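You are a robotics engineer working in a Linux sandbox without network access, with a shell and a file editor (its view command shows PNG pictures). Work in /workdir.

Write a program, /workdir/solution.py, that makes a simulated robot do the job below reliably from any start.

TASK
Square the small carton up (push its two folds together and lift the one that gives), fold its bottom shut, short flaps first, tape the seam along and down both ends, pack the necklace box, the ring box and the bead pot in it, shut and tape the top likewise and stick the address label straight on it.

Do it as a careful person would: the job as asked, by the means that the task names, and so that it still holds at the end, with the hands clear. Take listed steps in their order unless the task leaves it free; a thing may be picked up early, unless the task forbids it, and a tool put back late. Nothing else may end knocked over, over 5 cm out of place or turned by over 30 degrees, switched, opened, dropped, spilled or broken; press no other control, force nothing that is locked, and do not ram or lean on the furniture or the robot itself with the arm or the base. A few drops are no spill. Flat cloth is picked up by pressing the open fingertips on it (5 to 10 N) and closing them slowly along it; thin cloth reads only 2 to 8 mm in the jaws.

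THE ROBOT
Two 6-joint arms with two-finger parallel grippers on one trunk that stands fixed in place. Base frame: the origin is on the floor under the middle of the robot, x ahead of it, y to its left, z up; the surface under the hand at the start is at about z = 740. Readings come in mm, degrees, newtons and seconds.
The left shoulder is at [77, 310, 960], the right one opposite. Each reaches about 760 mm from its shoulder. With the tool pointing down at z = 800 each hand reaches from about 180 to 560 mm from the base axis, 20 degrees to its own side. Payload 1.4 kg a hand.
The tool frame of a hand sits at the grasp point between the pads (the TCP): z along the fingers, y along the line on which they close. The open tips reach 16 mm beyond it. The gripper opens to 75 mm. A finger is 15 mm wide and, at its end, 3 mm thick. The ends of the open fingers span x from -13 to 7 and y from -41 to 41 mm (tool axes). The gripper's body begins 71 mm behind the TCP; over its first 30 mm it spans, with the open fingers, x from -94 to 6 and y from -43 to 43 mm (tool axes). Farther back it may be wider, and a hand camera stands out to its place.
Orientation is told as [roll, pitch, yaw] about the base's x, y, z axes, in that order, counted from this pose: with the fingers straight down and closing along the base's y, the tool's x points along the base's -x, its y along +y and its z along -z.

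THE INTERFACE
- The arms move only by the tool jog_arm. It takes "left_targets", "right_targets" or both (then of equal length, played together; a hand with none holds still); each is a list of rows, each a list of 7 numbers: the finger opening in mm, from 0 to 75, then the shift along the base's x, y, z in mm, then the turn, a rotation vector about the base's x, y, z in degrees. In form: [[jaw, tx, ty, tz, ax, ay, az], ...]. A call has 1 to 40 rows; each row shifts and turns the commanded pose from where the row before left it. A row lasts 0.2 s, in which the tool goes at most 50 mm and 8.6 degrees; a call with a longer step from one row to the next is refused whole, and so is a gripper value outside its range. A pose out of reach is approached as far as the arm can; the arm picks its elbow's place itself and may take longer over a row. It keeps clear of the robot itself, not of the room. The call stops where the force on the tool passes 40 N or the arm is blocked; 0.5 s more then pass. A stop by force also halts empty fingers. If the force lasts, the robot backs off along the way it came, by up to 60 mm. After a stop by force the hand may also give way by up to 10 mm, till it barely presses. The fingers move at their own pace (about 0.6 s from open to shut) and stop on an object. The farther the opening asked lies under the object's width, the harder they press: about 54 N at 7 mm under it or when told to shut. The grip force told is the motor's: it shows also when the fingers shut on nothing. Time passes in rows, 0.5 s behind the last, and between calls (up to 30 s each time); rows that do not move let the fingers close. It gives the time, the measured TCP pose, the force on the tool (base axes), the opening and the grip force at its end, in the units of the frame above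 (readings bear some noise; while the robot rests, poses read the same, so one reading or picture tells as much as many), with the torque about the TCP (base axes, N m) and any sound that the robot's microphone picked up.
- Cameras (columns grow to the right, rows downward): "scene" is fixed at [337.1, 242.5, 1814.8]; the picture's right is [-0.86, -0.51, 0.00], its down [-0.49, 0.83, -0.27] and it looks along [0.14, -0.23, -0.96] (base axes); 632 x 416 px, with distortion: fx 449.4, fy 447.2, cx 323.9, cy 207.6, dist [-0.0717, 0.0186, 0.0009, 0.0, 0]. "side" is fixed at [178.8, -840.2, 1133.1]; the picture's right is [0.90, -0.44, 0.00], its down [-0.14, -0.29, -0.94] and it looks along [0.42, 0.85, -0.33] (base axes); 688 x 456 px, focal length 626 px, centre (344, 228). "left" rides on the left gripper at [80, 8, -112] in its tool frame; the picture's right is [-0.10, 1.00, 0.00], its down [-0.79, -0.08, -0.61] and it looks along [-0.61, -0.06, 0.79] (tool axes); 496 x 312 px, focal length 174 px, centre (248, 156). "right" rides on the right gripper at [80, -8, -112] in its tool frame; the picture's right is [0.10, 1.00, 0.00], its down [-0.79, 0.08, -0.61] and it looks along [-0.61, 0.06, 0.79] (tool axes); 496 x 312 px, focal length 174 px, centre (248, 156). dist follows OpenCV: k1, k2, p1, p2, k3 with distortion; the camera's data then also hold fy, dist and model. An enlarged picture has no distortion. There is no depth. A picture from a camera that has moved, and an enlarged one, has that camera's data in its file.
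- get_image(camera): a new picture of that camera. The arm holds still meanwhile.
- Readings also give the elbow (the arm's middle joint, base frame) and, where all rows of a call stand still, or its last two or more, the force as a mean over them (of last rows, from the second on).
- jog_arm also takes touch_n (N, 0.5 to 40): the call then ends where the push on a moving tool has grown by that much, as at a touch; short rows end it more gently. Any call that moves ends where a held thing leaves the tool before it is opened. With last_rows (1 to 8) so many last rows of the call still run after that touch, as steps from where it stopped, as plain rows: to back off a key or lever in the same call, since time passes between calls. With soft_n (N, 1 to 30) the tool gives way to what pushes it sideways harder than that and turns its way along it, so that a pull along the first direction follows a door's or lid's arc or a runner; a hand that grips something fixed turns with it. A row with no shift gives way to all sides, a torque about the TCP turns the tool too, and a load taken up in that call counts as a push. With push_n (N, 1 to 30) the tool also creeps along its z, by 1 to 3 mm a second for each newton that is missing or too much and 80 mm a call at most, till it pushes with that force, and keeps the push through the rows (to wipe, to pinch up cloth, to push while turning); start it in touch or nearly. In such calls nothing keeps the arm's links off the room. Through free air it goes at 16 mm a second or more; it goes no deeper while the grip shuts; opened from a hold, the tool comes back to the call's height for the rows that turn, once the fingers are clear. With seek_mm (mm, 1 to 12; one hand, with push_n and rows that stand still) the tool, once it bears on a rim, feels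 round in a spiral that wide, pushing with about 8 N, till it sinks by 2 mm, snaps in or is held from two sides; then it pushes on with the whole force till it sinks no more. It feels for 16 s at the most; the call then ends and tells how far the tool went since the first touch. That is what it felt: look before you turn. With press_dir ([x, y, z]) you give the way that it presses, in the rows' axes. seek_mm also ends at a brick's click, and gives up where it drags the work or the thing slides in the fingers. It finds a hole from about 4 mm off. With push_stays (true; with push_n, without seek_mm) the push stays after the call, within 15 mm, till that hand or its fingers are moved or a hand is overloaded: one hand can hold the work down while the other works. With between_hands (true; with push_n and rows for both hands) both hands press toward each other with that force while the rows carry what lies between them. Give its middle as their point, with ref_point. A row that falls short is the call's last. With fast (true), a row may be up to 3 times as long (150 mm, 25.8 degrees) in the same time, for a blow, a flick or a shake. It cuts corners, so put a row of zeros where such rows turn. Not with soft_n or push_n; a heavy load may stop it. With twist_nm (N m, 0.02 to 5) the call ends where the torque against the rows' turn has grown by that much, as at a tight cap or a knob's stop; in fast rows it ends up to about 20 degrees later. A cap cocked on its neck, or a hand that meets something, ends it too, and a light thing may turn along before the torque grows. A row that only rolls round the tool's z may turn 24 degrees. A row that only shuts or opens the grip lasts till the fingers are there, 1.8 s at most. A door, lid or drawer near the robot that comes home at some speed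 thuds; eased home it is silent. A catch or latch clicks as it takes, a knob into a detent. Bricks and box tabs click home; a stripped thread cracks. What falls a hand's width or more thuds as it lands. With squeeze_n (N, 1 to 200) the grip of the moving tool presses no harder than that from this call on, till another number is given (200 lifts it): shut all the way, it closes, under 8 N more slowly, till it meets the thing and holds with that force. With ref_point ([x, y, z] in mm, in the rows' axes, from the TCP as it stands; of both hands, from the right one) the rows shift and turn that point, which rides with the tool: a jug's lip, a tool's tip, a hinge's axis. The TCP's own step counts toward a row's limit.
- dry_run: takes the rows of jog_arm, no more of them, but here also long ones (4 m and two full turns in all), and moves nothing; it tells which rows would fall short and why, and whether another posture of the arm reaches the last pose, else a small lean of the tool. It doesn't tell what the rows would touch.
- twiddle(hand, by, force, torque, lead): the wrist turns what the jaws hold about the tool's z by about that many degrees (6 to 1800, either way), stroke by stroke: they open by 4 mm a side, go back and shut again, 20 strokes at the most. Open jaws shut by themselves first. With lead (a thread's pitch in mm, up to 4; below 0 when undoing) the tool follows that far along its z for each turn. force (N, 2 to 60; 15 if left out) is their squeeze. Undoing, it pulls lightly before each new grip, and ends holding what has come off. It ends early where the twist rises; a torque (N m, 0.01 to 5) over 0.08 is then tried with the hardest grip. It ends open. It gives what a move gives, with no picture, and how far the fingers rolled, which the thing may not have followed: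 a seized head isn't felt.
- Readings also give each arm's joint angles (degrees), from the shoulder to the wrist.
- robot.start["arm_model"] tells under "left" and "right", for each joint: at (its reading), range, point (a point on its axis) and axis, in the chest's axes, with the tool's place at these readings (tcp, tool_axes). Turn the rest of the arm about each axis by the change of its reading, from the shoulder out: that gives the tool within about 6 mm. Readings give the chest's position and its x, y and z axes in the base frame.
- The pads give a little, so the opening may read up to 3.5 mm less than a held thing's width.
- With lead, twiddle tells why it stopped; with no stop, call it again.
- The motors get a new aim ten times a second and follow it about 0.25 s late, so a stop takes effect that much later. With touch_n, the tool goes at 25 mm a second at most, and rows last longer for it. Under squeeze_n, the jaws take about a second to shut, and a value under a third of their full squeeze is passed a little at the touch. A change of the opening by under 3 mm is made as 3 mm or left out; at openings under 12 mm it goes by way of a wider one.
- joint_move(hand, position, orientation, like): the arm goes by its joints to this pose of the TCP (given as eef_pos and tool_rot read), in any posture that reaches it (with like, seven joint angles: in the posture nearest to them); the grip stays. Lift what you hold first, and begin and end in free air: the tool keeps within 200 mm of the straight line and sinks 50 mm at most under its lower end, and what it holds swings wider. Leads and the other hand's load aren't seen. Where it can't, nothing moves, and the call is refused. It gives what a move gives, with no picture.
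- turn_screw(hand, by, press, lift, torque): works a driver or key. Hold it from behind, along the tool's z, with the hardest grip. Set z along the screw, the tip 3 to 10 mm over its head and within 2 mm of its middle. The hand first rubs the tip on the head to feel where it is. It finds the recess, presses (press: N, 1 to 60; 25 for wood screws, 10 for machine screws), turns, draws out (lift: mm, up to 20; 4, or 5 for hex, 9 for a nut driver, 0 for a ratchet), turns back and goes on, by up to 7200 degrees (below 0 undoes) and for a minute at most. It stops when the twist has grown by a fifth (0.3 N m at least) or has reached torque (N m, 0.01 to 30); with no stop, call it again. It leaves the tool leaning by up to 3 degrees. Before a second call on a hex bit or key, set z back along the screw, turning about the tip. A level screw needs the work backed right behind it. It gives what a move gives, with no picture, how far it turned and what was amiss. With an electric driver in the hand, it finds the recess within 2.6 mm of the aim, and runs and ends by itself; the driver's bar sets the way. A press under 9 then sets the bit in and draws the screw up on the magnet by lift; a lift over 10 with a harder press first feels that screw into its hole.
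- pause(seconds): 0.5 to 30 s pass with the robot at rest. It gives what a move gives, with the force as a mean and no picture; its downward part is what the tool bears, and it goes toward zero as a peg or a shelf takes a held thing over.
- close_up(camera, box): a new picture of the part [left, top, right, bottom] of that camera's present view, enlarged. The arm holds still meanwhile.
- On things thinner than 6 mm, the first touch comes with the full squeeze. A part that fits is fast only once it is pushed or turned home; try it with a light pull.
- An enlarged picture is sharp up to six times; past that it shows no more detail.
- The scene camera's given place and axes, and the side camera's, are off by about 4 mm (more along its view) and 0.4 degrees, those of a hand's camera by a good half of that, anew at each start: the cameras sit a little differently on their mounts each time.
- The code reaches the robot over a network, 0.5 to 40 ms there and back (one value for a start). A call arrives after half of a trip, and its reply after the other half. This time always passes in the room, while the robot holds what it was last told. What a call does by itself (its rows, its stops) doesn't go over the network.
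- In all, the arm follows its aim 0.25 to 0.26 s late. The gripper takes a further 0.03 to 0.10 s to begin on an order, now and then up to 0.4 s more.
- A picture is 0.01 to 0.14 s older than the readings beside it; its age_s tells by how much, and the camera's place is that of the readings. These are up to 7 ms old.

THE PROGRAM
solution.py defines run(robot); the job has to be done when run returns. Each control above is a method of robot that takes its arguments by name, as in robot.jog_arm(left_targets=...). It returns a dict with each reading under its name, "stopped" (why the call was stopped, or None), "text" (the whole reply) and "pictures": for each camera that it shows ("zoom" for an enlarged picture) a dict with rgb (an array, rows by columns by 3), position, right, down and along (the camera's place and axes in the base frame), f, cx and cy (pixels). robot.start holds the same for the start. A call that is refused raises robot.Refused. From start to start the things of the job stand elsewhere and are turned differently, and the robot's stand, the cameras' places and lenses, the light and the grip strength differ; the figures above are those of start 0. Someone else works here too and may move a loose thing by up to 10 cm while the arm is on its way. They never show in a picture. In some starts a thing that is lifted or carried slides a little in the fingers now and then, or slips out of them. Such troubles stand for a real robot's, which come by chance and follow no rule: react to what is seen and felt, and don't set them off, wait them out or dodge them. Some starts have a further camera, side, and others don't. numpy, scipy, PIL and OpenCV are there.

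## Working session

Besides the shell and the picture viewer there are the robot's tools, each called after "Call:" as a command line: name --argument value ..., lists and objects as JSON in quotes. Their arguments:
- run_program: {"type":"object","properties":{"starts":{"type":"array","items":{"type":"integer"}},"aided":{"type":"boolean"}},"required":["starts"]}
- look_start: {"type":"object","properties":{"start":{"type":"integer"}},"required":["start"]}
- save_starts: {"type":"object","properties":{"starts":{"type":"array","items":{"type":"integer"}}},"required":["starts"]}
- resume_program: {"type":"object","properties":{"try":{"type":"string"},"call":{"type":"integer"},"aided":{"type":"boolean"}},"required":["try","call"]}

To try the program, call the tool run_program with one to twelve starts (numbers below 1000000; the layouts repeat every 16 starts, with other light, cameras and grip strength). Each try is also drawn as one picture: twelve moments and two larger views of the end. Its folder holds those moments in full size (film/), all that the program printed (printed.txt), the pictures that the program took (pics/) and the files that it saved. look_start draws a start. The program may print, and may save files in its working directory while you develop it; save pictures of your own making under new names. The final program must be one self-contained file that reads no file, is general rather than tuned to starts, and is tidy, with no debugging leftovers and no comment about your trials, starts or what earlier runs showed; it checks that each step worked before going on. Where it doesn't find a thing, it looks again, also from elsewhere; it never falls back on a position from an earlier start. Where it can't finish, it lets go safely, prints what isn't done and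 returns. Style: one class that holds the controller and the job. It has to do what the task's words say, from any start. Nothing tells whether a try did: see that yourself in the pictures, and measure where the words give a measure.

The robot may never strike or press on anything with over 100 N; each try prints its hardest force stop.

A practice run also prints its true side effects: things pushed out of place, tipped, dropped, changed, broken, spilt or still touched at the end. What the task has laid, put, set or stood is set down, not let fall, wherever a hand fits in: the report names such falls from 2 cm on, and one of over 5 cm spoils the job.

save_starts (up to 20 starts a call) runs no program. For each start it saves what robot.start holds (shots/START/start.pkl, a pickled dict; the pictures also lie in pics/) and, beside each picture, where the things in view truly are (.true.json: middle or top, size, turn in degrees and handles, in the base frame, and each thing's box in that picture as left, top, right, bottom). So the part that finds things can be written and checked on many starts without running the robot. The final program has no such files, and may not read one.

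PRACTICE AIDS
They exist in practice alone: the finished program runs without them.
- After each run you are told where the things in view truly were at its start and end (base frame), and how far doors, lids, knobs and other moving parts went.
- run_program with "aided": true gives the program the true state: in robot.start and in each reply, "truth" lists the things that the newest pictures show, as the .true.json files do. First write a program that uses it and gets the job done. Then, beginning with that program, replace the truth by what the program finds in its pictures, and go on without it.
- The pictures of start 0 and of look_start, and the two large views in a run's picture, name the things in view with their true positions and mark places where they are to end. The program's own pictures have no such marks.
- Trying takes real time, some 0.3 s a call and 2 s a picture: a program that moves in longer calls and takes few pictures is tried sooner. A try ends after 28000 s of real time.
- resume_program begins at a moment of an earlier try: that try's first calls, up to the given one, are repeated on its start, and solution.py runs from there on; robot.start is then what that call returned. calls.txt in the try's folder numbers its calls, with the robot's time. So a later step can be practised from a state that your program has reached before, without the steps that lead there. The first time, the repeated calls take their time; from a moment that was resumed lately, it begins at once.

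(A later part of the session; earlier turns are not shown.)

```bash
cd /workdir; cat src/05_sight.py src/06_things.py src/20_look.py
```

```text
# -------------------------------------------------------------------- pictures

def project(view, points):
    local = (points - view.p) @ view.R
    return local[..., :2] / np.maximum(local[..., 2:], 5) * view.f + view.centre


def on_level(view, pixel, z=TABLE):
    """The point at a height that a pixel shows."""
    ray = view.R @ vec(*(pixel - view.centre) / view.f, 1)
    return view.p + ray * (z - view.p[2]) / ray[2]


def nudged(view, change):
    """The same picture, as taken by a camera that is shifted and turned."""
    return view._replace(p=view.p + change[:3], R=turn(change[3:]) @ view.R)


def sample(view, image, points):
    """The values of an image at a sheet of points in the room."""
    where = (project(view, points) - 0.5).astype(np.float32)
    return cv2.remap(image.astype(np.float32), where[..., 0], where[..., 1], cv2.INTER_LINEAR)


def silhouette(view, parts, window=None, fine=1):
    """The share of each pixel that convex parts cover; the window is (left, top, columns, rows, pixel size)."""
    left, top, columns, rows, size = window or (0, 0, *view.light.shape[::-1], 1)
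    canvas = np.zeros((rows * fine, columns * fine), np.uint8)
    for part in parts:
        points = np.clip((project(view, part) - (left, top)) * fine / size - 0.5, -8000, 8000)
        cv2.fillConvexPoly(canvas, cv2.convexHull(np.round(points * 16).astype(np.int32)), 255, cv2.LINE_8, 4)
    return cv2.resize(canvas, (columns, rows), interpolation=cv2.INTER_AREA).astype(np.float32) / 255


def search(sight, shape, guess, yaws, region):
    """The pose, within a region of the table, at which a shape covers a mask best."""
    view, mask, known = sight
    rows, columns = np.array(mask.shape) // 2
    evidence = cv2.resize((mask * known + 0.3 * ~known).astype(np.float32), (columns, rows), interpolation=cv2.INTER_AREA)
    allowed = silhouette(view, region, (0, 0, columns, rows, 2)) > 0
    anchor = project(view, vec(*guess[:2], TABLE))
    best = (-np.inf, guess)
    for yaw in yaws:
        parts = shape([*guess[:2], yaw, *guess[3:]])
        radius = min(int(np.abs(project(view, np.vstack(parts)) - anchor).max() / 2) + 5, columns)
        cover = silhouette(view, parts, (*(anchor - 2 * radius - 1), 2 * radius + 1, 2 * radius + 1, 2))
        rim = cv2.dilate(cover, np.ones((7, 7))) - cover
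        score = cv2.filter2D(evidence, -1, cover / (cover.sum() + 1) - 0.5 * rim / (rim.sum() + 1), borderType=cv2.BORDER_CONSTANT)
        _, top, _, pixel = cv2.minMaxLoc(np.where(allowed, score, -1))
        if top > best[0]:
            best = (top, [*on_level(view, 2 * vec(*pixel) + 1)[:2], yaw, *guess[3:]])
    return vec(*best[1])


def fit(sights, shape, guess, spread, blurs=(7, 4, 2, 1, 1), moved=lambda view, x: view):
    """Fit the silhouette of shape(x) to masks; a sight is a view, a mask and where that mask can be trusted.

    Gives x, its information matrix, and the share of the silhouette that is wrong or could not be seen."""
    guess, spread = np.array(guess, float), np.maximum(spread, 1e-6)
    crops = []
    for view, mask, known in sights:
        points = project(view, np.vstack(shape(guess)))
        extent = np.ptp(points, axis=0).max()
        low = np.maximum(points.min(axis=0) - 0.25 * extent - 6, 0).astype(int)
        high = np.minimum(points.max(axis=0) + 0.25 * extent + 6, mask.shape[::-1]).astype(int)
        size = max(1, round((high - low).max() / 220))
        columns, rows = (high - low) // size
        if min(columns, rows) > 8:
            cut = np.s_[low[1]:low[1] + rows * size, low[0]:low[0] + columns * size]
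            crops.append((view, (*low, columns, rows, size), *(
                cv2.resize(image[cut].astype(np.float32), (columns, rows), interpolation=cv2.INTER_AREA)
                for image in (mask * known, known))))
    if not crops:
        return guess, np.diag(spread ** -2), 1.0

    def misfit(x, blur):
        parts = shape(x)
        return np.concatenate([
            cv2.GaussianBlur(silhouette(moved(view, x), parts, window, 4) * known - mask, (0, 0), blur)
            [::blur, ::blur].ravel() for view, window, mask, known in crops]) * blur ** 1.5

    x = guess.copy()
    for blur in blurs:
        for _ in range(3):
            miss, steps = misfit(x, blur), spread * 0.02 * (blur + 1)
            slopes = np.column_stack([misfit(x + step, blur) - misfit(x - step, blur) if step.max() > 1e-5 else 0 * miss
                                      for step in np.diag(steps)]) / (2 * steps)
            information = slopes.T @ slopes + np.diag(spread ** -2)
            x -= np.linalg.solve(information, slopes.T @ miss + (x - guess) / spread ** 2)
    wrong = seen = whole = 0.0
    for view, window, mask, known in crops:
        cover = silhouette(moved(view, x), shape(x), window, 4)
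        close = cv2.blur(cover, (max(window[2:4]) // 10,) * 2) > 0.01
        wrong += np.abs(cover * known - mask)[close].sum()
        seen, whole = seen + (cover * known).sum(), whole + cover.sum()
    return x, information, wrong / seen if seen > 0.3 * whole > 0 else 1.0


# -------------------------------------------------------------------- the things
# A thing's pose begins with x, y and yaw; its shape is a list of convex parts.

def placed(parts, x, y, yaw):
    return [part @ turn(Z, yaw).T + vec(x, y, TABLE) for part in parts]


def disc(x, y, radius, heights):
    return np.array([vec(x, y, z) + radius * level(a) for a in range(0, 360, 15) for z in heights])


def rigid(*parts):
    return lambda pose: placed(parts, *pose[:3])


def panel(x0, z0, x1, z1, half):
    return np.vstack([grid((x,), (-half, half), (z - 1.7, z + 1.7)) for x, z in ((x0, z0), (x1, z1))])


def carton(pose):
    """The opened carton: the middle of its walls (x, y, yaw of the seam), its tilt about the seam, how far its walls
    are off square, and how far its flaps are folded in: the upper ones (left, right, near, far), all lower ones."""
    x, y, yaw, tilt, skewed, *upper, lower = pose
    parts = []
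    for out, (half, reach, hinge), angle in zip((-X, X, -Y, Y), ((72, 101.7, 47),) * 2 + ((102, 71.7, 50.5),) * 2, upper):
        along = np.cross(Z, out) * half
        for knots in ([(0, -hinge), (0, hinge)], *([(0, end * hinge), (70 * sin(a), end * (hinge + 70 * cos(a)))]
                                                   for end, a in ((1, angle), (-1, lower)))):
            parts.append(np.array([out * (reach - inward) + Z * z for inward, z in knots])[:, None]
                         + grid((-1, 1), (-1.7, 1.7), (-1.2, 1.2)) @ np.array([along, out, Z]))
    form = turn(X, -tilt) @ np.array([[1, -sin(skewed), 0], [0, cos(skewed), 0], [0, 0, 1]])
    parts = np.reshape(parts, (12, 16, 3)) @ form.T
    return placed(parts - Z * parts[..., 2].min(), x, y, yaw)


def ramp(values, low, high):
    return np.clip((values - low) / (high - low), 0, 1)


def card_colour(view):
    return ramp(view.yellow, 0.11, 0.18) * ramp(view.red, 0.1, 0.16) * ramp(view.red, 1.0, 0.8)


def label_colour(view):
    white = ramp(view.light, 0.1, 0.22).astype(np.float32)
    return cv2.morphologyEx(white, cv2.MORPH_CLOSE, cv2.getStructuringElement(cv2.MORPH_ELLIPSE, (7, 7)))


# For each thing: its shape, how much a pixel looks like it, and after how many degrees it looks the same again.
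# The flat carton's pose is the middle of the wall that lies on the table, heading for the fold that has to come up.
Kind = namedtuple("Kind", "shape colour period")
KINDS = {
    "tape gun": Kind(rigid(disc(41.5, 4.3, 52, (5, 53)), grid((-151, -22), (-33, -11), (17, 41))),
                     lambda view: ramp(view.red, 0.3, 0.38), 360),
    "flat carton": Kind(rigid(panel(-97.5, 1.7, 99, 1.7, 121), panel(99, 1.7, 237, 6.5, 116.5), panel(-97, 5.5, 41, 10.5, 116.5),
                              panel(41, 11, 237.5, 11, 121), panel(-100, 3, 240, 9, 50)), card_colour, 180),
    "carton": Kind(carton, card_colour, 180),
    "feeder": Kind(rigid(grid((-60, 60), (-60, 60), (0, 73))),
                   lambda view: np.maximum(ramp(view.light, -0.45, -0.65), 0.8 * label_colour(view)), 90),
    "label": Kind(rigid(grid((-45, 45), (-30, 30), (75,))), label_colour, 180),
    "necklace box": Kind(rigid(grid((-70, 70), (-22, 22), (0, 26))),
                         lambda view: ramp(view.yellow - view.red, 0.1, 0.18) * ramp(view.yellow, 0.14, 0.22), 180),
    "ring box": Kind(rigid(grid((-25, 25), (-25, 25), (0, 36))),
                     lambda view: np.maximum(ramp(view.yellow, -0.06, -0.14) * ramp(view.light, -0.2, -0.4),
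                                             ramp(view.light, -0.7, -0.9)), 90),
    "bead pot": Kind(rigid(disc(0, 0, 24, (50, 55)), disc(0, 0, 22, (2, 36))),
                     lambda view: ramp(view.red - view.yellow, 0.035, 0.065) * ramp(view.light, -0.8, -0.6), 15),
}
GUN_HEAD = grid((70, 156), (-66, 0), (0, 58))       # the gun's dark parts, which its shape leaves out
GOODS = {"necklace box": vec(140, 44, 26), "ring box": vec(50, 50, 36), "bead pot": vec(48, 48, 55)}
# The table, the part of it where the instructions stand, and the robot's stand.
ROOM = [Block(vec(1000, 0, 0), np.eye(3), vec(780, 2000, TABLE)), Block(vec(1020, -200, TABLE), np.eye(3), vec(300, 450, 280)),
        Block(vec(0, 0, 460), np.eye(3), vec(110, 400, 480))]
# Where the carton stands while its flaps are folded and while it is taped: x, y and the yaw of its seam.
FOLDING, TAPING = vec(465, -175, -54), vec(440, -100, -51)


    # ---------------------------------------------------------------- looking

    def view(self, camera, picture):
        """Make a view of a picture: the camera's true place, colours against the table top's, the robot masked."""
        colour = np.log(cv2.GaussianBlur(picture["rgb"].astype(np.float32), (0, 0), 0.7) + 6)
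        view = View(np.array(picture["position"]), np.column_stack([picture[key] for key in ("right", "down", "along")]),
                    picture["f"], vec(picture["cx"], picture["cy"]),
                    colour[..., 0] - colour[..., 1], colour[..., 1] - colour[..., 2], colour[..., 1], None)
        if camera in SIDE:
            view = self.mounted(camera, view, self.reading(camera), self.skew[camera])
        parts = []
        for hand in SIDE:
            p, R = self.pose(hand)
            own = hand_parts(self.width(hand))[:3 if hand == camera else 5]
            parts += [p + (part[:, None] + grid(*[(-5, 5)] * 3) * (1 if hand == camera else 2)).reshape(-1, 3) @ R.T for part in own]
            if hand != camera:
                parts += [point + grid(*[(-50, 50)] * 3) for point in spine(hand, joints_for(hand, p, R))]
        free = silhouette(view, [part for part in parts if ((part - view.p) @ view.R)[:, 2].min() > 5]) == 0
        top = silhouette(view, [grid((x, x + 50), (y, y + 50), (TABLE,)) for x in range(350, 700, 50) for y in range(-650, 400, 50)
                                if (vec(x, y, TABLE) - view.p) @ view.R[:, 2] > 80]) > 0
        top &= free & (np.abs(view.red) < 0.2) & (np.abs(view.yellow - 0.05) < 0.25) & (view.light > np.log(70))
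        if top.mean() > 0.08 or camera not in self.tints:
            self.tints[camera] = [np.median(channel[top if top.any() else free]) for channel in view[4:7]]
        return View(*view[:4], *(channel - tint for channel, tint in zip(view[4:7], self.tints[camera])), free)

    @staticmethod
    def mounted(hand, view, reading, skew):
        """A hand camera's view, moved from its reported place to its true one."""
        p, R = chain(hand, joints_for(hand, *reading) + skew[:6])[2:]
        change = R @ reading[1].T
        return view._replace(p=p + skew[6:9] + R @ skew[9:] + change @ (view.p - reading[0]), R=change @ view.R)

    def look(self, camera):
        return self.view(camera, self.call("get_image", camera=camera)["pictures"][camera])

    def overview(self, point=None, size=None):
        """An undistorted picture by the scene camera: of all that it sees, or of a stretch around a point."""
        whole = self.scene["rgb"].shape[1::-1]
        box = vec(0, 0, *whole)
        if point is not None:
            local = (point - self.scene["position"]) @ np.column_stack([self.scene[key] for key in ("right", "down", "along")])
            middle = local[:2] / local[2] * self.scene["f"] + (self.scene["cx"], self.scene["cy"])
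            half = np.minimum(vec(whole[0] / whole[1], 1) * self.scene["f"] * size / 2 / local[2], box[2:] / 2)
            middle = np.clip(middle, half, whole - half)
            box = np.concatenate([middle - half, middle + half])
        return self.view("scene", self.call("close_up", camera="scene", box=[int(v) for v in box])["pictures"]["zoom"])

    def viewpoints(self, hand, point, distances, heights=(50, 62, 74, 86)):
        """Ways from which the hand's camera sees a point above the fingers, with their joint angles."""
        found = []
        for distance, height, bearing, roll in product(distances, heights, range(0, 360, 20), range(0, 360, 30)):
            towards = level(bearing) * cos(height) - Z * sin(height)
            R = axes(towards, level(roll) + Z * 0.01) @ turn(Y, 10)
            way = touch(point - towards * distance, R, 75, at=LENS)
            q = self.joints(hand, way)
            if (q > RANGE[:, 0] + 10).all() and (q < RANGE[:, 1] - 10).all() and q[2] > BEND + 25:
                found.append((way, q))
        return found

    def look_at(self, hand, point, distance, wish=lambda way: 0.0, **options):
        """Take a picture of a point with a hand, from the nearest good place."""
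        here = self.joints(hand, self.way[hand])
        choices = self.viewpoints(hand, point, (distance, distance * 1.2), **options)
        for way, _ in sorted(choices, key=lambda choice: wish(choice[0]) + 0.3 * norm(choice[1] - here)):
            if self.fits(hand, way):
                self.travel(hand, way)
                return self.look(hand)
        raise Trouble(f"the {hand} hand finds no place to look from")

    def know(self, name, pose):
        """Keep a thing's pose and a block around it; None takes it off the table."""
        self.poses.pop(name, None)
        self.things.pop(name, None)
        if pose is not None:
            parts = KINDS[name].shape(pose)
            parts = parts + placed([GUN_HEAD], *pose) if name == "tape gun" else [np.vstack(parts)]
            self.poses[name], self.things[name] = vec(*pose), [around(part, pose[2]) for part in parts]

    def sight(self, view, name, but=()):
        """A view with the mask of a thing's colour, and where neither the robot nor another thing interferes."""
        others = [(part[:, None] + grid(*[(-4, 4)] * 3)).reshape(-1, 3)
                  for other, pose in self.poses.items() if other not in (name, *but) for part in KINDS[other].shape(pose)]
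        if "tape gun" in self.poses and name != "tape gun":
            others += placed([GUN_HEAD], *self.poses["tape gun"])
        known = view.free & (silhouette(view, [part for part in others if ((part - view.p) @ view.R[:, 2]).min() > 5]) == 0)
        if name in ("bead pot", "ring box", "feeder", "carton"):
            known &= silhouette(view, self.patches(view, limit=700 if name == "carton" else 1000)) > 0
        return view, KINDS[name].colour(view), known

    def patches(self, view, near=None, within=None, limit=1000):
        """Squares that cover the table top, or its part near a point, in front of a camera."""
        middles = grid(np.arange(200, limit, 20), np.arange(-900, 800, 20), (TABLE,))
        middles = middles[(middles - view.p) @ view.R[:, 2] > 40]
        if near is not None:
            middles = middles[norm(middles[:, :2] - near[:2]) < within]
        return [middle + grid((-10, 10), (-10, 10), (0,)) for middle in middles if self.inland(middle) > 10]

    def inland(self, point):
        """How far a point lies inside the table top's outline."""
        return cv2.pointPolygonTest(self.top, (float(point[0]), float(point[1])), True)

    def find_table(self, view):
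        sheet = np.stack(np.meshgrid(np.arange(0, 1300, 4.0), np.arange(-1100, 1000, 4.0), TABLE), axis=-1)[:, :, 0]
        plain = (np.hypot(view.red, view.yellow) < 0.075) & (np.abs(view.light) < 0.45) & view.free
        plain = cv2.morphologyEx((sample(view, plain, sheet) > 0.5).astype(np.uint8), cv2.MORPH_OPEN, np.ones((5, 5)))
        _, regions, stats, _ = cv2.connectedComponentsWithStats(plain)
        if len(stats) < 2:
            raise Trouble("the table isn't seen")
        self.top = cv2.convexHull(sheet[regions == 1 + stats[1:, cv2.CC_STAT_AREA].argmax()][:, :2].astype(np.float32))

    def locate(self, name, views, guess, within=0, spread=(12, 12, 6), turns=None, but=()):
        """A thing's pose in some views, looked for within a distance of a guess; and how badly it matches."""
        kind = KINDS[name]
        sights = [self.sight(view, name, but) for view in views]
        if within:
            turns = kind.period / 2 if turns is None else turns
            region = self.patches(views[0], vec(*guess), within)
            guess = search(sights[0], kind.shape, guess, guess[2] + np.arange(-turns, turns + 1, 7.5), region)
        pose, _, misfit = fit(sights, kind.shape, guess, spread)
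        return pose, misfit

    def hunt(self, name, guess, spread=(12, 12, 6)):
        """Find a thing anywhere on the table: with the scene camera, or else with the hands' cameras."""
        self.know(name, None)
        pose, misfit = self.locate(name, [self.overview()], guess, 1500, spread)
        places = sorted(product((400, 580), range(-560, 400, 180)), key=lambda place: norm(place - vec(*guess[:2])))
        while misfit > 0.4 and places:
            place = vec(*places.pop(0), TABLE)
            hand = "left" if place[1] > -100 else "right"
            self.park(OTHER[hand])
            pose, misfit = self.locate(name, [self.look_at(hand, place, 300)], [*place[:2], *guess[2:]], 200, spread)
        if misfit > 0.4:
            raise Trouble(f"the {name} isn't found")
        self.know(name, pose)
        return pose

    def survey(self):
        """Find the table and all things on it, and learn where the hands truly are."""
        self.things["unknown"] = [Block(vec(520, 0, TABLE), np.eye(3), vec(280, 900, 75))]
        self.park(*sorted(SIDE, key=lambda hand: -SIDE[hand] * self.way[hand].p[1]))
        view = self.overview()
        self.find_table(view)
        missing = []
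        for name in ("tape gun", "flat carton", "feeder", *GOODS):
            pose, misfit = self.locate(name, [view], (500, -100, 0), 1500)
            if misfit < 0.4:
                self.know(name, pose)
            else:
                missing.append(name)
        if "flat carton" in missing:
            missing.remove("flat carton")
            self.hunt("flat carton", (500, -100, 0))
        self.measure_flat()
        if not missing:
            del self.things["unknown"]
        for hand in SIDE:
            self.calibrate(hand)
        for name in missing:
            self.hunt(name, (500, -100, 0))
        self.things.pop("unknown", None)
        self.gun_home = self.poses["tape gun"]

    def measure_flat(self):
        """Measure the flat carton; the slots between its upper flaps tell which end is which."""
        x, y, yaw = self.poses["flat carton"]
        view = self.overview(vec(x, y, TABLE) + 70 * level(yaw), 520)
        pose, misfit = self.locate("flat carton", [view], (x, y, yaw), 130, turns=30)
        if misfit > 0.15:
            pose = self.hunt("flat carton", (x, y, yaw))
            view = self.overview(vec(*pose[:2], TABLE) + 70 * level(pose[2]), 520)
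        ends = [pose, vec(*pose[:2] + 140 * level(pose[2])[:2], pose[2] + 180)]
        slots = grid(np.arange(33, 48), (-105, -90, -75, 75, 90, 105), (12,))
        dark = [sample(view, view.light, placed([slots], *end)[0].reshape(-1, 6, 3)).min(axis=0).mean() for end in ends]
        pose = self.locate("flat carton", [view], ends[int(np.argmin(dark))])[0]
        self.know("flat carton", (*pose[:2], nearest(pose[2], -80)))

    def calibrate(self, hand):
        """Learn how the arm differs from its readings, from pictures of the flat carton in many postures."""
        for _ in range(3):
            pose = self.poses["flat carton"]
            choices = self.viewpoints(hand, vec(*pose[:2], TABLE) + 70 * level(pose[2]), (290, 350, 410), (38, 50, 62, 74, 86))
            choices = [choice for choice in choices if self.fits(hand, choice[0])]
            chosen, shots = [], []
            for _ in range(min(7, len(choices))):
                chosen.append(max(choices, key=lambda choice: min(
                    [norm((choice[1] - q) * vec(0.5, 1, 1, 1, 1.5, 0.6)) for _, q in chosen] or [-abs(choice[1][5])])))
            for way, _ in sorted(chosen, key=lambda choice: choice[1][5]):
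                self.travel(hand, way)
                shots.append((self.look(hand), self.reading(hand)))
            self.park(hand)
            self.measure_flat()
            skew, agreeing = self.skew_from(hand, shots)
            if agreeing >= 4 and norm(self.poses["flat carton"] - pose) < 3:
                self.skew[hand] = skew
                self.way[hand] = Way(*self.place(hand, joints_for(hand, *self.asked[hand])), 75, NONE, NONE)
                return
        raise Trouble(f"the {hand} arm can't be calibrated")

    def skew_from(self, hand, shots):
        """The skew that explains pictures of the flat carton, and how many of them agree with it."""
        parts = KINDS["flat carton"].shape(self.poses["flat carton"])

        def misses(skew):
            out = [skew / SKEW_SPREAD]
            for (view, reading), seen, weight in matches:
                true = self.mounted(hand, view, reading, skew)
                out.append(0.3 * weight @ np.concatenate([true.p - seen.p, turn_vector(true.R @ seen.R.T)]))
            return np.concatenate(out)

        skew = np.zeros(12)
        for blurs, spread, limit in (((10, 7, 4, 2), 1.0, 0.1), ((7, 4, 2), 0.6, 0.06), ((4, 2, 1, 1), 0.6, 0.03)):
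            matches = []
            for shot in shots:
                view = self.mounted(hand, *shot, skew)
                change, information, misfit = fit([self.sight(view, "flat carton")], lambda _: parts, np.zeros(6),
                                                  vec(12, 12, 12, 3, 3, 3) * spread, blurs, nudged)
                if misfit < limit:
                    matches.append((shot, nudged(view, change), np.linalg.cholesky(information).T))
            skew = least_squares(misses, skew, loss="cauchy", f_scale=1.5).x
        return skew, int((norm(misses(skew)[12:].reshape(-1, 6)) < 4).sum())
```

```bash
cd /workdir; cat src/30_goods.py src/50_carton.py src/90_dev.py; cat mk.sh res.sh last.sh pics.sh; cat dev/e37.py; cat dev/t0.py
```

```text
    # ---------------------------------------------------------------- handling the goods

    def grips(self, hand, name, pose, depth, tilts=range(-40, 41, 8), offsets=(0,)):
        """The ways to grip one of the goods, the best first, each with how much room it leaves."""
        size = GOODS[name]
        others = [other for other in self.things if other != name]
        found = []
        for yaw, tilt, offset in product(pose[2] + np.arange(0, 360, KINDS[name].period), tilts, offsets):
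            way = touch(vec(*pose[:2], TABLE + size[2] - depth) - level(yaw) * offset, grasp_axes(level(yaw), tilt), size[1] + 20)
            ways = [way._replace(p=way.p + Z * height) for height in (0, 30, 70)]
            free = min(self.ease(hand, ways, others), min(self.hand_points(hand, *way[:3])[:, 2]) - TABLE + 2)
            found.append((min(free, 6) + 0.2 * min(self.ease(hand, ways), 20) - 0.03 * abs(tilt) - 0.08 * abs(offset), free, way))
        return [grip[1:] for grip in sorted(found, key=lambda grip: -grip[0])]

    def pick(self, hand, name, plan):
        """Grip one of the goods where it is seen and lift it a little; plan(pose) gives the grip and what is to follow."""
        size = GOODS[name]
        for _ in range(6):
            before = self.poses[name]
            way = plan(before)[0]
            self.travel(hand, way._replace(p=way.p + Z * 70, jaw=75))
            pose, misfit = self.locate(name, [self.look(hand)], before, 130)
            if misfit > 0.35:
                self.park(hand)
                self.hunt(name, before)
                continue
            pose[2] = before[2] if name == "bead pot" else nearest(pose[2], before[2], KINDS[name].period)
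            self.know(name, pose)
            way, sequel = plan(pose)
            if norm(way.p + Z * 70 - self.way[hand].p) > 15 or norm(turn_vector(way.R @ self.way[hand].R.T)) > 20:
                continue
            self.go(hand, way._replace(p=way.p + Z * 50))
            self.go(hand, way._replace(p=way.p + self.settle(hand, way._replace(p=way.p + Z * 30))), speed=80, rest=1)
            self.go(hand, self.shifted(hand, jaw=0), rest=5, squeeze_n=15)
            if abs(self.width(hand) - size[1] + 1) < 4:
                p, R = self.pose(hand)
                self.held[hand] = (corners(self.things[name][0]) - p) @ R
                self.know(name, None)
                self.go(hand, self.shifted(hand, Z * 12), speed=60)
                return sequel
            self.let_go(hand, 75)
            self.go(hand, self.shifted(hand, Z * 70))
        raise Trouble(f"the {name} can't be gripped")

    def shift(self, name, spots):
        """Carry one of the goods to the first spot, of those that spots(pose) gives, that suits."""
        size = GOODS[name]
        others = [other for other in self.things if other != name]

        def plan(hand, pose, needs=(5, 1)):
            grips = self.grips(hand, name, pose, min(22, size[2] - 7), offsets=(0, 30, -30) if size[0] > 100 else (0,))
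            for need, (free, grip) in product(needs, grips[:6]):
                for goal in spots(pose) if free >= need else ():
                    T = turn(Z, goal[2] - pose[2])
                    way = Way(vec(*goal[:2], 0) + T @ (grip.p - vec(*pose[:2], 0)), T @ grip.R, size[1] + 16, NONE, NONE)
                    if self.ease(hand, [way, way._replace(p=way.p + Z * 70)], others) > need:
                        return grip, (way._replace(jaw=0), goal)
            raise Trouble(f"there is no way to move the {name}")

        hand = max(SIDE, key=lambda hand: min(self.grips(hand, name, self.poses[name], 19)[0][0], 6 if hand == "left" else 5))
        self.park(OTHER[hand])
        way, goal = self.pick(hand, name, lambda pose: plan(hand, pose))
        self.poses[name] = goal
        self.travel(hand, way._replace(p=way.p + Z * 14), upright=True)
        self.go(hand, way._replace(p=way.p + self.settle(hand, way._replace(p=way.p + Z * 8)), force=-Z), speed=30, rest=1)
        self.let_go(hand, size[1] + 16)
        self.know(name, goal)
        self.go(hand, self.shifted(hand, Z * 70))

    def let_go(self, hand, jaw):
        self.go(hand, self.shifted(hand, jaw=jaw), rest=3, squeeze_n=200)
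        self.held[hand] = np.zeros((0, 3))

    def vacant(self, name, pose, margin):
        """Whether a thing would stand well on the table and apart from all other things."""
        block = around(np.vstack(KINDS[name].shape(pose)), pose[2])
        points = block.p + grid(np.linspace(-1, 1, 7), (-1, 0, 1), (-1,)) * block.half @ block.R.T + Z * 4
        return (min(map(self.inland, points)) > 12
                and self.gap(points, [other for other in self.things if other != name]) > margin)

    def clear_away(self, zone):
        """Put those of the goods aside that stand within 25 mm of some points on the table."""
        def in_zone(name, pose):
            return outside(zone, around(np.vstack(KINDS[name].shape(pose)), pose[2])) < 25

        for _ in range(6):
            names = [name for name in GOODS if in_zone(name, self.poses[name])]
            if not names:
                return
            name = max(names, key=lambda name: self.grips("left", name, self.poses[name], 19)[0][0])

            def spots(pose):
                goals = list(grid(range(300, 560, 20), range(100, 460, 20), pose[2] + vec(0, -45, 45)))
                goals.sort(key=lambda goal: norm((goal - pose) * vec(1, 1, 0.3)) + 0.5 * norm(goal[:2] - (330, 120)))
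                return (goal for goal in goals if not in_zone(name, goal) and self.vacant(name, goal, 32))

            self.shift(name, spots)
        raise Trouble("the goods can't be put aside")

    # ---------------------------------------------------------------- handling the opened carton

    def frame(self):
        """The point on the table under the carton's middle, the seam's direction, and the direction across it."""
        x, y, yaw = self.poses["carton"][:3]
        return vec(x, y, TABLE), level(yaw), level(yaw + 90)

    def expect(self, **changes):
        """Note what a step should have changed on the carton."""
        names = ("x", "y", "yaw", "tilt", "skewed", "left", "right", "near", "far", "lower")
        self.know("carton", [changes.get(name, value) for name, value in zip(names, self.poses["carton"])])

    def measure(self, skew=3.0, flaps=4.0):
        """Measure the carton with the scene camera, the hands out of its way."""
        self.park(*sorted(SIDE, key=lambda hand: -self.way[hand].p[2]))
        guess = self.poses["carton"]
        view = self.overview(vec(*guess[:2], TABLE + 100), 620)
        pose, misfit = self.locate("carton", [view], guess, 140, (12, 12, 5, 0, skew, *[flaps] * 4, 0), turns=30)
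        self.know("carton", pose)
        return misfit

    def tip_up(self, goal, lower):
        """Pinch the near upper flap of the carton that lies on its side, and stand the carton on its far end."""
        x, y, yaw, _, skewed = self.poses["carton"][:5]
        start, end = vec(x, y, TABLE + 73), vec(*goal[:2], TABLE + 52 + 70 * cos(lower))

        def pinch(slant, angle=0.0, jaw=0.0, back=0.0, up=0.0):
            share = angle / 90
            seam = level(yaw + (goal[2] - yaw) * share)
            across, T = np.cross(Z, seam), turn(-seam, angle)
            middle = vec(*(start + (end - start) * share)[:2], TABLE + up + (start[2] - TABLE) * cos(angle) + (end[2] - TABLE) * sin(angle))
            point = middle + T @ (-across * (102 + back) + Z * (72 + 0.1 * back) - seam * 20)
            return touch(point, turn(-seam, angle + slant * (1 - share)) @ axes(cos(60) * across + sin(60) * seam, across), jaw, at=vec(0, 0, 12))

        slant = max(range(15, 37, 3), key=lambda slant: min(self.ease("left", [pinch(slant), pinch(slant, back=50)]), 7))
        pinch = partial(pinch, slant)
        self.travel("left", pinch(0, 50, 50))
        self.go("left", pinch(0, 50), speed=100, rest=1)
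        self.go("left", pinch(0), rest=4)
        if self.width("left") < 1:
            raise Trouble("the flap wasn't caught")
        self.go("left", [pinch(angle, up=np.interp(angle, (0, 20, 90), (10, 25, 20))) for angle in range(0, 91, 15)], speed=120)
        self.go("left", pinch(90)._replace(force=-2 * Z), speed=30, rest=2)
        self.expect(x=goal[0], y=goal[1], yaw=goal[2], tilt=0, skewed=-skewed, left=0, right=0, near=0, far=0, lower=lower)
        self.go("left", pinch(90, 50), rest=2)
        self.go("left", pinch(90, 50, 70))

    def rim(self):
        """The middle of the carton's upper face, once that is shut."""
        return self.frame()[0] + Z * (106.5 + 69 * cos(self.poses["carton"][-1]))

    def fold_short(self):
        """Fold both short flaps in, so far that they stay there."""
        middle, seam, across = self.rim() - Z * 7, *self.frame()[1:]

        def ways(angle, force=0.0, up=0.0):
            for side, lean, tilt in ((1, 30, 20), (-1, 3, 32)):
                R = axes(turn(seam, tilt) @ (-Z * cos(lean) + side * seam * sin(lean)), -across)
                along, onto = side * seam * sin(angle) + Z * cos(angle), side * seam * cos(angle) - Z * sin(angle)
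                point = middle - side * (seam * 101.7 + across * 14) + along * (58 if force else 55) - onto * 3 + Z * up
                yield touch(point, R, 36, onto * force, at=vec(0, -18 * np.sign(side * R[:, 1] @ seam), 16))

        self.approach(*ways(-15, up=60))
        self.move(*ways(-15), speed=100, rest=1)
        steps = ((0, 1), (10, 3.5), (20, 5.5), (30, 6), (45, 6), (60, 6), (75, 6), (90, 6), (105, 5), (118, 5), (128, 6))
        self.move(*zip(*[ways(*step) for step in steps]), speed=40, rest=1)
        self.move(*zip(*[ways(angle) for angle in (120, 100, 80, 60, 40)], ways(30, up=50)), speed=80)
        self.expect(left=72, right=72, skewed=0)

    def fold_long(self):
        """Pinch each long flap and fold it over the short ones, which the right hand holds down at first."""
        middle, seam, across = self.rim(), *self.frame()[1:]

        def hold(up, aside=12):
            return touch(middle - across * aside + Z * up, axes(turn(seam, 33) @ -Z, -across), 75)

        def pinch(side, angle, jaw=0.0, down=0.0, twist=0.0, back=0.0):
            T, forward = turn(seam, side * angle), -Z * cos(72) + seam * sin(72)
            point = middle - Z * 3.5 + side * across * 70 - seam * 82 + T @ (Z * 54 + side * across * 2 - forward * back)
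            way = touch(point, T @ axes(forward, -Z), jaw, -Z * down, at=vec(0, 0, 12))
            return way._replace(torque=way.torque + side * seam * twist)

        self.approach(pinch(1, 0, 45, back=60), hold(110))
        self.move(pinch(1, 0, 45), hold(-10), speed=100, rest=1)
        for side in (1, -1):
            self.go("left", pinch(side, 0), rest=3)
            if self.width("left") < 1:
                raise Trouble("the flap wasn't caught")
            self.go("left", [pinch(side, angle, 0, 7, twist) for angle, twist in ((0, 0), (15, 0.3), (30, 0.15), (45, 0))], speed=60, spin=30)
            if side == 1:
                self.go("right", hold(110, 30))
                self.park("right")
            self.go("left", [pinch(side, angle, 0, 5) for angle in (60, 84)], speed=60, spin=30, rest=2)
            self.go("left", [pinch(side, 60, 0, 3), pinch(side, 42)])
            self.go("left", pinch(side, 42, 34), rest=1)
            self.go("left", pinch(side, 42, 34, back=45))
            if side == 1:
                self.go("left", [pinch(-1, 0, 45, back=45), pinch(-1, 0, 45)], speed=120, rest=1)
        self.expect(left=85, right=85, near=36, far=36)



# ======================================================================== development only
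import os, pickle, json
np.set_printoptions(precision=1, suppress=True, linewidth=170)
_log = open('log.txt', 'w')
def log(*a): print(*a, file=_log, flush=True)
class _P(pickle.Pickler):
    def persistent_id(self, o):
        if isinstance(o, type) and globals().get(o.__name__) is o and o.__module__ == Packer.__module__: return o.__name__
class _U(pickle.Unpickler):
    def persistent_load(self, n): return globals()[n]
VERBOSE = [False]
class Dev(Packer):
    def __init__(self, robot):
        self.n = 0; self.truth = {}; self.cams = dict(robot.start.get('pictures') or {})
        if 'scene' not in self.cams: robot.start['pictures']={'scene':None}
        super().__init__(robot); self.note(robot.start); self.shots=[]
    def note(self, r):
        for t in r.get('truth') or []: self.truth[t['name']] = dict(t, n=self.n)
    def call(self, name, **kw):
        self.n += 1; r = super().call(name, **kw); self.note(r)
        if name == 'get_image': self.cams[kw['camera']] = r['pictures'][kw['camera']]
        if name == 'jog_arm':
            for l in r['text'].split('\n'):
                if l and not l.startswith(('time_s', 'left_', 'right_', 'chest', 'truth', 'stops so far')) and 'joints allow' not in l: log(f'   !#{self.n}', l[:230])
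        return r
    def move(self, left=None, right=None, **kw):
        for h, ws in (('left', left), ('right', right)):
            for w in ([] if ws is None else [ws] if isinstance(ws, Way) else ws):
                q = self.joints(h, w); sl = leeway(h, q)
                if sl < 1.5: log(f'   IK#{self.n+1}', h, w.p, q, round(sl, 1))
        try: return super().move(left, right, **kw)
        finally:
            if VERBOSE[0]: self.show(hands=[h for h, w in (('left', left), ('right', right)) if w is not None])
    def show(self, tag='', hands=SIDE):
        for h in hands:
            p, R = self.pose(h); w = self.way[h]
            log(f"#{self.n} {tag} {h[0]} tip={self.tip(h)} err={p+R@TIP-w.p-w.R@TIP} dr={np.linalg.norm(turn_vector(R@w.R.T)):.1f} F={-np.array(self.read[h+'_ft_force'])} want={w.force} w={self.read[h+'_width']} q={joints_for(h,*self.reading(h)).round()}")
    def pic(self, cam): return self.call('get_image', camera=cam)['pictures'][cam]
    def peek(self, cam, P, size):
        if cam not in self.cams: self.pic(cam)
        c = self.cams[cam]; d = P - c['position']; z = d @ c['along']; u = c['cx'] + c['f'] * (d @ c['right']) / z; v = c['cy'] + c['f'] * (d @ c['down']) / z
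        k = c['f'] * size / 2 / z; H, W = c['rgb'].shape[:2]
        return self.call('close_up', camera=cam, box=[int(max(0, u - k * W / H)), int(max(0, v - k)), int(min(W, u + k * W / H)), int(min(H, v + k))])['pictures']['zoom']
    def ang(self):
        T = self.truth; g = lambda n: T.get('small carton ' + n, {}).get('now'); c = T.get('small carton', {})
        return f"c={c.get('centre')} yaw={c.get('yaw')} tilt={c.get('tilt')} wall={g('left wall')} bot(lrfb)={[g(x+' bottom flap') for x in ('left','right','front','back')]} top={[g(x+' top flap') for x in ('left','right','front','back')]}"
    def save(self, name, **kw):
        _P(open(f'/workdir/ck/{name}.pkl', 'wb')).dump(({k: v for k, v in self.__dict__.items() if k not in ('robot', 'last')}, kw)); log('CHECKPOINT', name, os.path.basename(os.getcwd()), self.n)
    def restore(self, name):
        d, kw = _U(open(f'/workdir/ck/{name}.pkl', 'rb')).load(); self.__dict__.update(d); return kw
    def true_frame(self):
        """centre of the wall ring, seam direction (left wall to right wall), direction to the top flaps"""
        T = {k[13:]: np.array(t['centre']) for k, t in self.truth.items() if k.startswith('small carton') and 'centre' in t and t['n'] == self.n}
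        P = {k[13:]: np.array(t['pivot']) for k, t in self.truth.items() if k.endswith('flap') and t['n'] == self.n}
        M = {'': (0, 0, -71.7), 'back wall': (0, 0, 71.7), 'left wall': (-101.7, 0, 0), 'right wall': (101.7, 0, 0)}
        a = [M[k] for k in M if k in T]; b = [T[k] for k in M if k in T]
        for k, p in P.items():
            s, e, _ = k.split(); m = M['' if s == 'front' else s + ' wall']; a.append((m[0], (47 if s in ('left', 'right') else 50.5) * (1 if e == 'top' else -1), m[2])); b.append(p)
        a, b = np.array(a, float), np.array(b, float); R = Rotation.align_vectors(b - b.mean(0), a - a.mean(0))[0].as_matrix()
        return b.mean(0) - R @ a.mean(0), R[:, 0], R[:, 1]
    def wall(self, P):
        self.peek('side' if 'side' in self.cams else 'scene', P, 350); return self.truth['small carton left wall']['now']
    def at_wall(self, o, ex, z=-40):
        P = o - ex * 104 + Z * z; R = axes(-Z * cos(20) + ex * sin(20), -ex)
        self.move(self.swing('left', touch(P - ex * 40 + Z * 40, R, 75))); self.pic('left'); self.peek('left', P, 160)
    def raw(self, P, size, cam='scene'):
        return self.peek(cam, P, size)
    def off(self):
        """scene frame less true frame, from the flat carton"""
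        t = self.truth.get('small carton'); p = self.poses['flat carton']
        self.offset = (vec(*t['centre'][:2], 0), p - vec(*t['centre'][:2], t['yaw']))
    def true(self, name):
        t = self.truth[name]; o, d = self.offset
        return o + turn(Z, d[2]) @ (vec(*t['centre']) - o) + vec(*d[:2], 0), t.get('yaw', 0) + d[2]
    def overview(self, *a):
        v = super().overview(*a); self.last = v; return v
    def look(self, cam):
        v = super().look(cam); self.last = v; return v
    def trace(self, tag, *a):
        self.peek('side' if 'side' in self.cams else 'scene', self.frame()[0] + Z * 100, 450)
        log(tag, self.ang()[:62], [(round(norm(self.asked[h][0]-self.reading(h)[0])), round(norm(turn_vector(self.asked[h][1]@self.reading(h)[1].T)))) for h in SIDE], [np.array(x)[-1:] for x in a]); self.show()
    def tpose(self):
        """the carton's true pose in the scene frame: centre, yaw, direction to its top flaps"""
        p, ex, up = self.true_frame(); o, d = self.offset; T = turn(Z, d[2])
        return o + T @ (p - o) + vec(*d[:2], 0), nearest(heading(T @ ex), -60, 180), T @ up
    def check(self, tag, keep=True):
        try: t = self.tpose()
        except Exception as e: t = (NONE, 0, NONE)
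        a = self.ang(); log(f'#{self.n} {tag} seen', self.poses['carton'], '| true', t[0], round(t[1], 1), t[2], a[a.index('wall='):])
        if keep:
            v = self.last; pickle.dump((v._replace(red=v.red.astype(np.float16), yellow=v.yellow.astype(np.float16), light=v.light.astype(np.float16)), dict(self.poses), t, dict(self.truth), self.top), open(f'v{self.n:03d}_{tag}.pkl', 'wb'))
    def measure(self, *a, **k):
        m = super().measure(*a, **k); self.check(f'm{int(m*100):02d}'); return m
def start_no(): return os.getcwd().split('start')[-1]
def run(robot):
    import traceback
    c = Dev(robot)
    try: main(c, start_no())
    except Exception as e: log(''.join(traceback.format_exception(e)[-3:])[-700:]); print('FAILED', repr(e)[:150])
#!/bin/bash
cd /workdir; cat src/[0-8]*.py src/90_dev.py "$@" > solution.py; python3 -m py_compile solution.py
#!/bin/bash
cd /workdir; rm -f view/a.png; cut -c1-260 $(./last.sh)/log.txt | awk '/IK#/{if(!(($1) in s)){s[$1]=1;print};next}{print}'; [ -n "$1" ] && ./pics.sh "$@" 2>/dev/null; true
#!/bin/bash
ls -d /workdir/runs/* | sort -V | tail -1
#!/bin/bash
# pics.sh cols scale [grep pattern] [run]
cd /workdir; R=${4:-$(./last.sh)}; python3 tools/mont.py view/a.png $1 $2 $(ls $R/pics/*.png | grep -v /000_ | grep -E "${3:-.}")
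def main(c,n):
    c.restore('room'+n); c.open_up(); c.measure(10,0); c.save('sq'+n)
def square(c):
    t=c.truth['small carton']; o=vec(*t['centre'][:2],740); Q=turn(Z,t['yaw']+90); ex=-Q@Y
    RL=lambda lean:Q@turn(Y,-10)@turn(X,-lean)@DOWN; RR=lambda over:Q@turn(Y,-15)@turn(X,-5-over)@DOWN
    a=o-ex*115; b=o+ex*255
    c.move(touch(a+Z*100,RL(38)),touch(b+Z*100,RR(0)))
    c.move(touch(a+Z*8,RL(38)),touch(b+Z*8,RR(0)),speed=100)
    c.move(touch(a,RL(38),push=-5*Z),touch(b,RR(0),push=-2*Z),speed=25)
    a=o-ex*101+Z; b=o+ex*243
    c.move(touch(a,RL(38),push=ex*8-Z*5),touch(b,RR(0),push=-ex*8-Z),speed=30)
    def arc(th,F,V=0):
        d=ex*(204+140*cos(th))+Z*(140*sin(th)-3); u=unit(d)
        return touch(a,RL(np.interp(th,[60,105],[38,48])),push=u*F-Z*(6+F*.1)),touch(a+d,RR(min(th,100)*.05),push=-u*F-Z*V)
    c.move(*arc(11,9),speed=40); d0=np.linalg.norm(c.tip('left')-c.tip('right'))
    c.move(*arc(11,26),speed=60,rest=2)
    c.move(*zip(*[arc(*w) for w in ((14,18),(22,11),(40,8))]),speed=60,rest=1); log('shortened',d0-np.linalg.norm(c.tip('left')-c.tip('right')))
    c.move(*zip(*[arc(*w) for w in ((60,4),(75,2),(90,2),(70,1),(50,0),(28,0))]),speed=100)
    RN=Q@turn(Y,-15)@turn(X,35)@DOWN
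    def notch(th,H,V,off=NONE): return touch(o+ex*(48+140*cos(th))+Z*(8+140*sin(th))+off,RN,45,-ex*H-Z*V,at=vec(0,22,16))
    B=o+ex*(103+140*cos(33))+Z*(5+140*sin(33)); over=lambda k:touch(B-RN[:,2]*k,RN,70)
    c.move(right=[c.shifted('right',ex*30),over(40)],speed=150); log('rest',c.wall(o))
    c.move(right=over(-20),speed=80)
    c.move(touch(a,RL(38),push=ex*4-Z*6),[notch(*w) for w in ((33,1,0),(45,2,0),(65,2,1),(80,2,3),(92,2,6))],speed=80)
    c.move([c.slack('left'),touch(a-RL(38)[:,2]*220,RL(38))])
    c.move(right=[notch(*w) for w in ((105,1,6),(120,0,5),(131,0,6))],speed=80,rest=2)
    c.peek('side',o+ex*50+Z*50,350); log(135,c.ang()); c.show(hands=['right'])
    c.move(right=[notch(120,0,1),notch(105,0,0),notch(90,0,0,ex*3),notch(80,0,0,Z*6+ex*10),notch(80,0,0,Z*50+ex*40)],speed=60)
    c.peek('side',o+ex*50+Z*50,350); log('free',c.ang())
def slide(c,goal,yaw1):
    t=c.truth['small carton']; o=vec(*t['centre'][:2],740); yaw0=t['yaw']
    def ways(s,gap,h,F,V):
        yaw=yaw0+(yaw1-yaw0)*s; ex=vec(cos(yaw),sin(yaw),0); f=np.cross(Z,ex); p=o+(vec(*goal,740)-o)*s+ex*70
        u,half=(ex,174) if yaw0<-45 else (-f,126); Q=turn(Z,heading(u)+90)@turn(Y,-15)
        return touch(p-u*(half+gap)+Z*h,Q@turn(X,-8)@DOWN,0,u*F-Z*V),touch(p+u*(half+gap)+Z*h,Q@turn(X,8)@DOWN,0,-u*F-Z*V)
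    c.move(*ways(0,14,90,0,0)); c.move(*ways(0,14,8,0,0),speed=100); c.move(*ways(0,14,0,0,4),speed=25); c.move(*ways(0,0,0,6,4),speed=40); c.show('held')
    c.move(*zip(*[ways(s,0,0,6,3) for s in (.25,.5,.75,1)]),speed=80,rest=1); c.show('slid'); c.move(*zip(ways(1,0,1,0,0),ways(1,20,5,0,0),ways(1,20,60,0,0)),speed=80)
    c.peek('side',vec(*goal,740),400); log(c.ang())
def flip(c,o,ex,h0,h1,goal,yaw1,sense=1):
    """turn by 90 about the seam; sense 1: the top goes away from the robot"""
    yaw0=heading(ex)
    def ways(a,centre,gap,F):
        yaw=yaw0+(yaw1-yaw0)*a/90; ex=vec(cos(yaw),sin(yaw),0); f=np.cross(Z,ex); ax=-ex
        p=48+a if sense>0 else 138-a
        z=cos(65)*(turn(ax,p)@f)+sin(65)*ex
        RR=turn(ax,-20)@turn(f,38)@np.column_stack([-f,ax,-Z])
        return touch(centre-ex*(103.5+gap),axes(z,-ex),60,ex*F,at=vec(-7,0,16)),touch(centre+ex*(103.5+gap)+Z*6,RR,0,-ex*F,at=vec(3,3,16))
    c0=vec(*o[:2],740+h0); c1=vec(*goal[:2],740+h1)
    L,R=ways(0,c0+Z*120,40,0); c.move(c.swing('left',L),c.swing('right',R))
    c.move(*zip(ways(0,c0,25,0),ways(0,c0,8,0)),speed=120); c.move(*ways(0,c0,0,7),speed=30,rest=1); c.show('held'); c.peek('side',c0,400); log(c.ang())
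    def at(a):
        p=c0+(c1-c0)*a/90; p[2]=740+h0*cos(a)+h1*sin(a)+16; return ways(a,p,0,7)
    for a in (0,7,15,30,45,60,75,90):
        c.move(*at(a),speed=60); c.peek('side',c0+Z*30,400); log(a,c.ang()[:70]); c.show()
        if c.truth['small carton']['centre'][2]<745 and a>5: return
    c.move(*ways(90,c1-Z*2,0,7),speed=30); c.move(*zip(ways(90,c1,0,0),ways(90,c1,15,0)),speed=60); c.move(*zip(ways(90,c1,40,0),ways(90,c1+Z*140,60,0)),speed=150); c.peek('side',c0,400); log('set',c.ang())
def stand(c,o,ex,goal,yaw1):
    """lying on its side -> on its far flaps"""
    yaw0=heading(ex)
    def way(a,centre,jaw,back=0):
        yaw=yaw0+(yaw1-yaw0)*min(a,90)/90; ex=vec(cos(yaw),sin(yaw),0); f=np.cross(Z,ex); T=turn(-ex,a)
        return touch(centre+T@(-f*(102+back)+Z*(72+back*.25)-ex*20),turn(-ex,a+15)@axes(cos(60)*f+sin(60)*ex,f),jaw,at=vec(0,0,12))
    c0=vec(*o[:2],740+73); c1=vec(*goal,740+122.5)
    c.move(c.swing('left',way(0,c0+Z*90,50,50)),c.swing('right',touch(vec(330,-380,980),turn(Y,-20)@DOWN)))
    c.move([way(0,c0,50,45),way(0,c0,50)],speed=100,rest=1); c.show('at',['left']); c.peek('side',c0,400)
    c.move(way(0,c0,0),rest=4); c.show('shut',['left']); c.peek('side',c0,400); log(c.ang())
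    def at(a):
        p=c0+(c1-c0)*a/90; p[2]=740+73*cos(a)+122.5*sin(a)+np.interp(a,[0,20,90],[10,25,25]); return way(a,p,0)
    for aa in ((0,15,30,45),(60,75,90)):
        c.move([at(a) for a in aa],speed=120); c.peek('side',c0+Z*50,400); log(aa[-1],c.ang()); c.show('',['left'])
    c.move(way(90,c1,0),speed=30,rest=2); c.peek('side',c0+Z*50,400); log('down',c.ang())
    c.move(way(90,c1,50),rest=2); c.move([way(90,c1,50,60),way(90,c1,50,100)]); c.peek('side',c0+Z*50,400); log('free',c.ang())
```

```bash
cd /workdir; cat tools/env.py; cat dev/p2.py; sed -n 1,60p tools/fake.py; ls ck
```

```text
import glob
src=''.join(open(f).read() for f in sorted(glob.glob('/workdir/src/[0-8]*.py')))
exec(src)
np.set_printoptions(precision=1, suppress=True, linewidth=170)
exec(open('/workdir/tools/fake.py').read())
import sys
Fake.measure=lambda s,*a:s.park('left','right')
for n in map(int,sys.argv[1:]):
    c=Fake(n); c.park('left','right'); c.make_room(); c.robot.thick=2.5
    for step in (c.open_up,c.measure,lambda:c.tip_up(FOLDING,0),c.measure,c.fold_short,c.measure,c.fold_long,c.measure):
        c.least=99; t=time.process_time(); k=c.robot.n; step(); print(n,step.__name__,c.robot.n-k,round(c.least,1),round(time.process_time()-t,1))
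exec(open('/workdir/tools/env.py').read())
import pickle, json, time
class FakeRobot:
    def __init__(s,n):
        s.start=pickle.load(open(f'/workdir/shots/{n}/start.pkl','rb')); s.r={k:v for k,v in s.start.items() if k!='pictures'}; s.n=0; s.rows=0
    def jog_arm(s,left_targets=None,right_targets=None,**kw):
        s.n+=1
        for h,rows in (('left',left_targets),('right',right_targets)):
            if rows is None: continue
            assert 1<=len(rows)<=40
            p=np.array(s.r[h+'_eef_pos'],float); R=Rotation.from_euler('xyz',s.r[h+'_tool_rot'],degrees=True).as_matrix()
            for r in rows:
                assert norm(vec(*r[1:4]))<=50 and norm(vec(*r[4:]))<=8.6 and 0<=r[0]<=75,r
                p=p+r[1:4]; R=turn(r[4:])@R
            s.r[h+'_eef_pos']=p; s.r[h+'_tool_rot']=Rotation.from_matrix(R).as_euler('xyz',degrees=True); s.r[h+'_width']=max(rows[-1][0],getattr(s,'thick',0))
        s.rows+=len(left_targets or right_targets)
        return dict(s.r,text='',stopped=None)
class Fake(Packer):
    def __init__(s,n):
        super().__init__(FakeRobot(n)); d=json.load(open(f'/workdir/shots/{n}/pics/000_scene.true.json')); s.T={t['name']:t for t in (d if isinstance(d,list) else d['things'])}
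        for cam in ('side','left','right'):
            try: d=json.load(open(f'/workdir/shots/{n}/pics/000_{cam}.true.json'))
            except Exception: continue
            for t in (d if isinstance(d,list) else d['things']): s.T.setdefault(t['name'],t)
        s.top=np.array([[250,-800],[1000,-800],[1000,560],[250,560]],np.float32)
        P=lambda k:(*s.T[k]['centre'][:2],s.T[k]['yaw'])
        for k,name in (('red tape gun','tape gun'),('small carton','flat carton'),*[(g,g) for g in GOODS]):
            if k in s.T: s.know(name,P(k))
            elif name=='tape gun': s.know(name,(520,-520,5))
            elif name=='flat carton': s.know(name,{8:(475,-180,-90),11:(419,-271,-63)}[n])
            else: print('   missing',k)
        x,y,yaw=P('address label'); s.label=(x,y,yaw); s.know('feeder',(*(vec(x,y,0)-38*level(yaw-90))[:2],yaw)); s.gun_home=s.poses.get('tape gun'); s.least=99
    def trace(s,*a): pass
    def look(s,c): return None
    def overview(s,*a): return None
    def locate(s,name,views,guess,*a,**k): return vec(*guess),0.05
    def measure_flat(s): pass
    def pick(s,hand,name,plan):
        s.robot.thick=GOODS[name][1]-1; r=super().pick(hand,name,plan); s.robot.thick=0; return r
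    def move(s,left=None,right=None,**kw):
        for h,ws in (('left',left),('right',right)):
            for w in ([] if ws is None else [ws] if isinstance(ws,Way) else ws):
                q=s.joints(h,w); sl=leeway(h,q); s.least=min(s.least,sl)
                if sl<1.5: print(f'   IK',h,w.p,q,round(sl,1))
        return super().move(left,right,**kw)
class _U(pickle.Unpickler):
    def persistent_load(self, n): return globals()[n]
def restored(name,n=2):
    c=Fake(n); d,kw=_U(open(f'/workdir/ck/{name}.pkl','rb')).load(); c.__dict__.update(d); c.robot.r=dict(c.read); return c
cal19.pkl
cal24.pkl
cal27.pkl
cal30.pkl
down4.pkl
end3.pkl
end4.pkl
gun15.pkl
gun2.pkl
held2.pkl
held3.pkl
long2.pkl
lying.pkl
mid4.pkl
near2.pkl
over5.pkl
packed.pkl
parked.pkl
room19.pkl
room27.pkl
room30.pkl
short2.pkl
side3.pkl
sq2.pkl
straight.pkl
tape2.pkl
taped.pkl
tlong.pkl
tshort.pkl
up2.pkl
upright.pkl
w110.pkl
wall3.pkl
```

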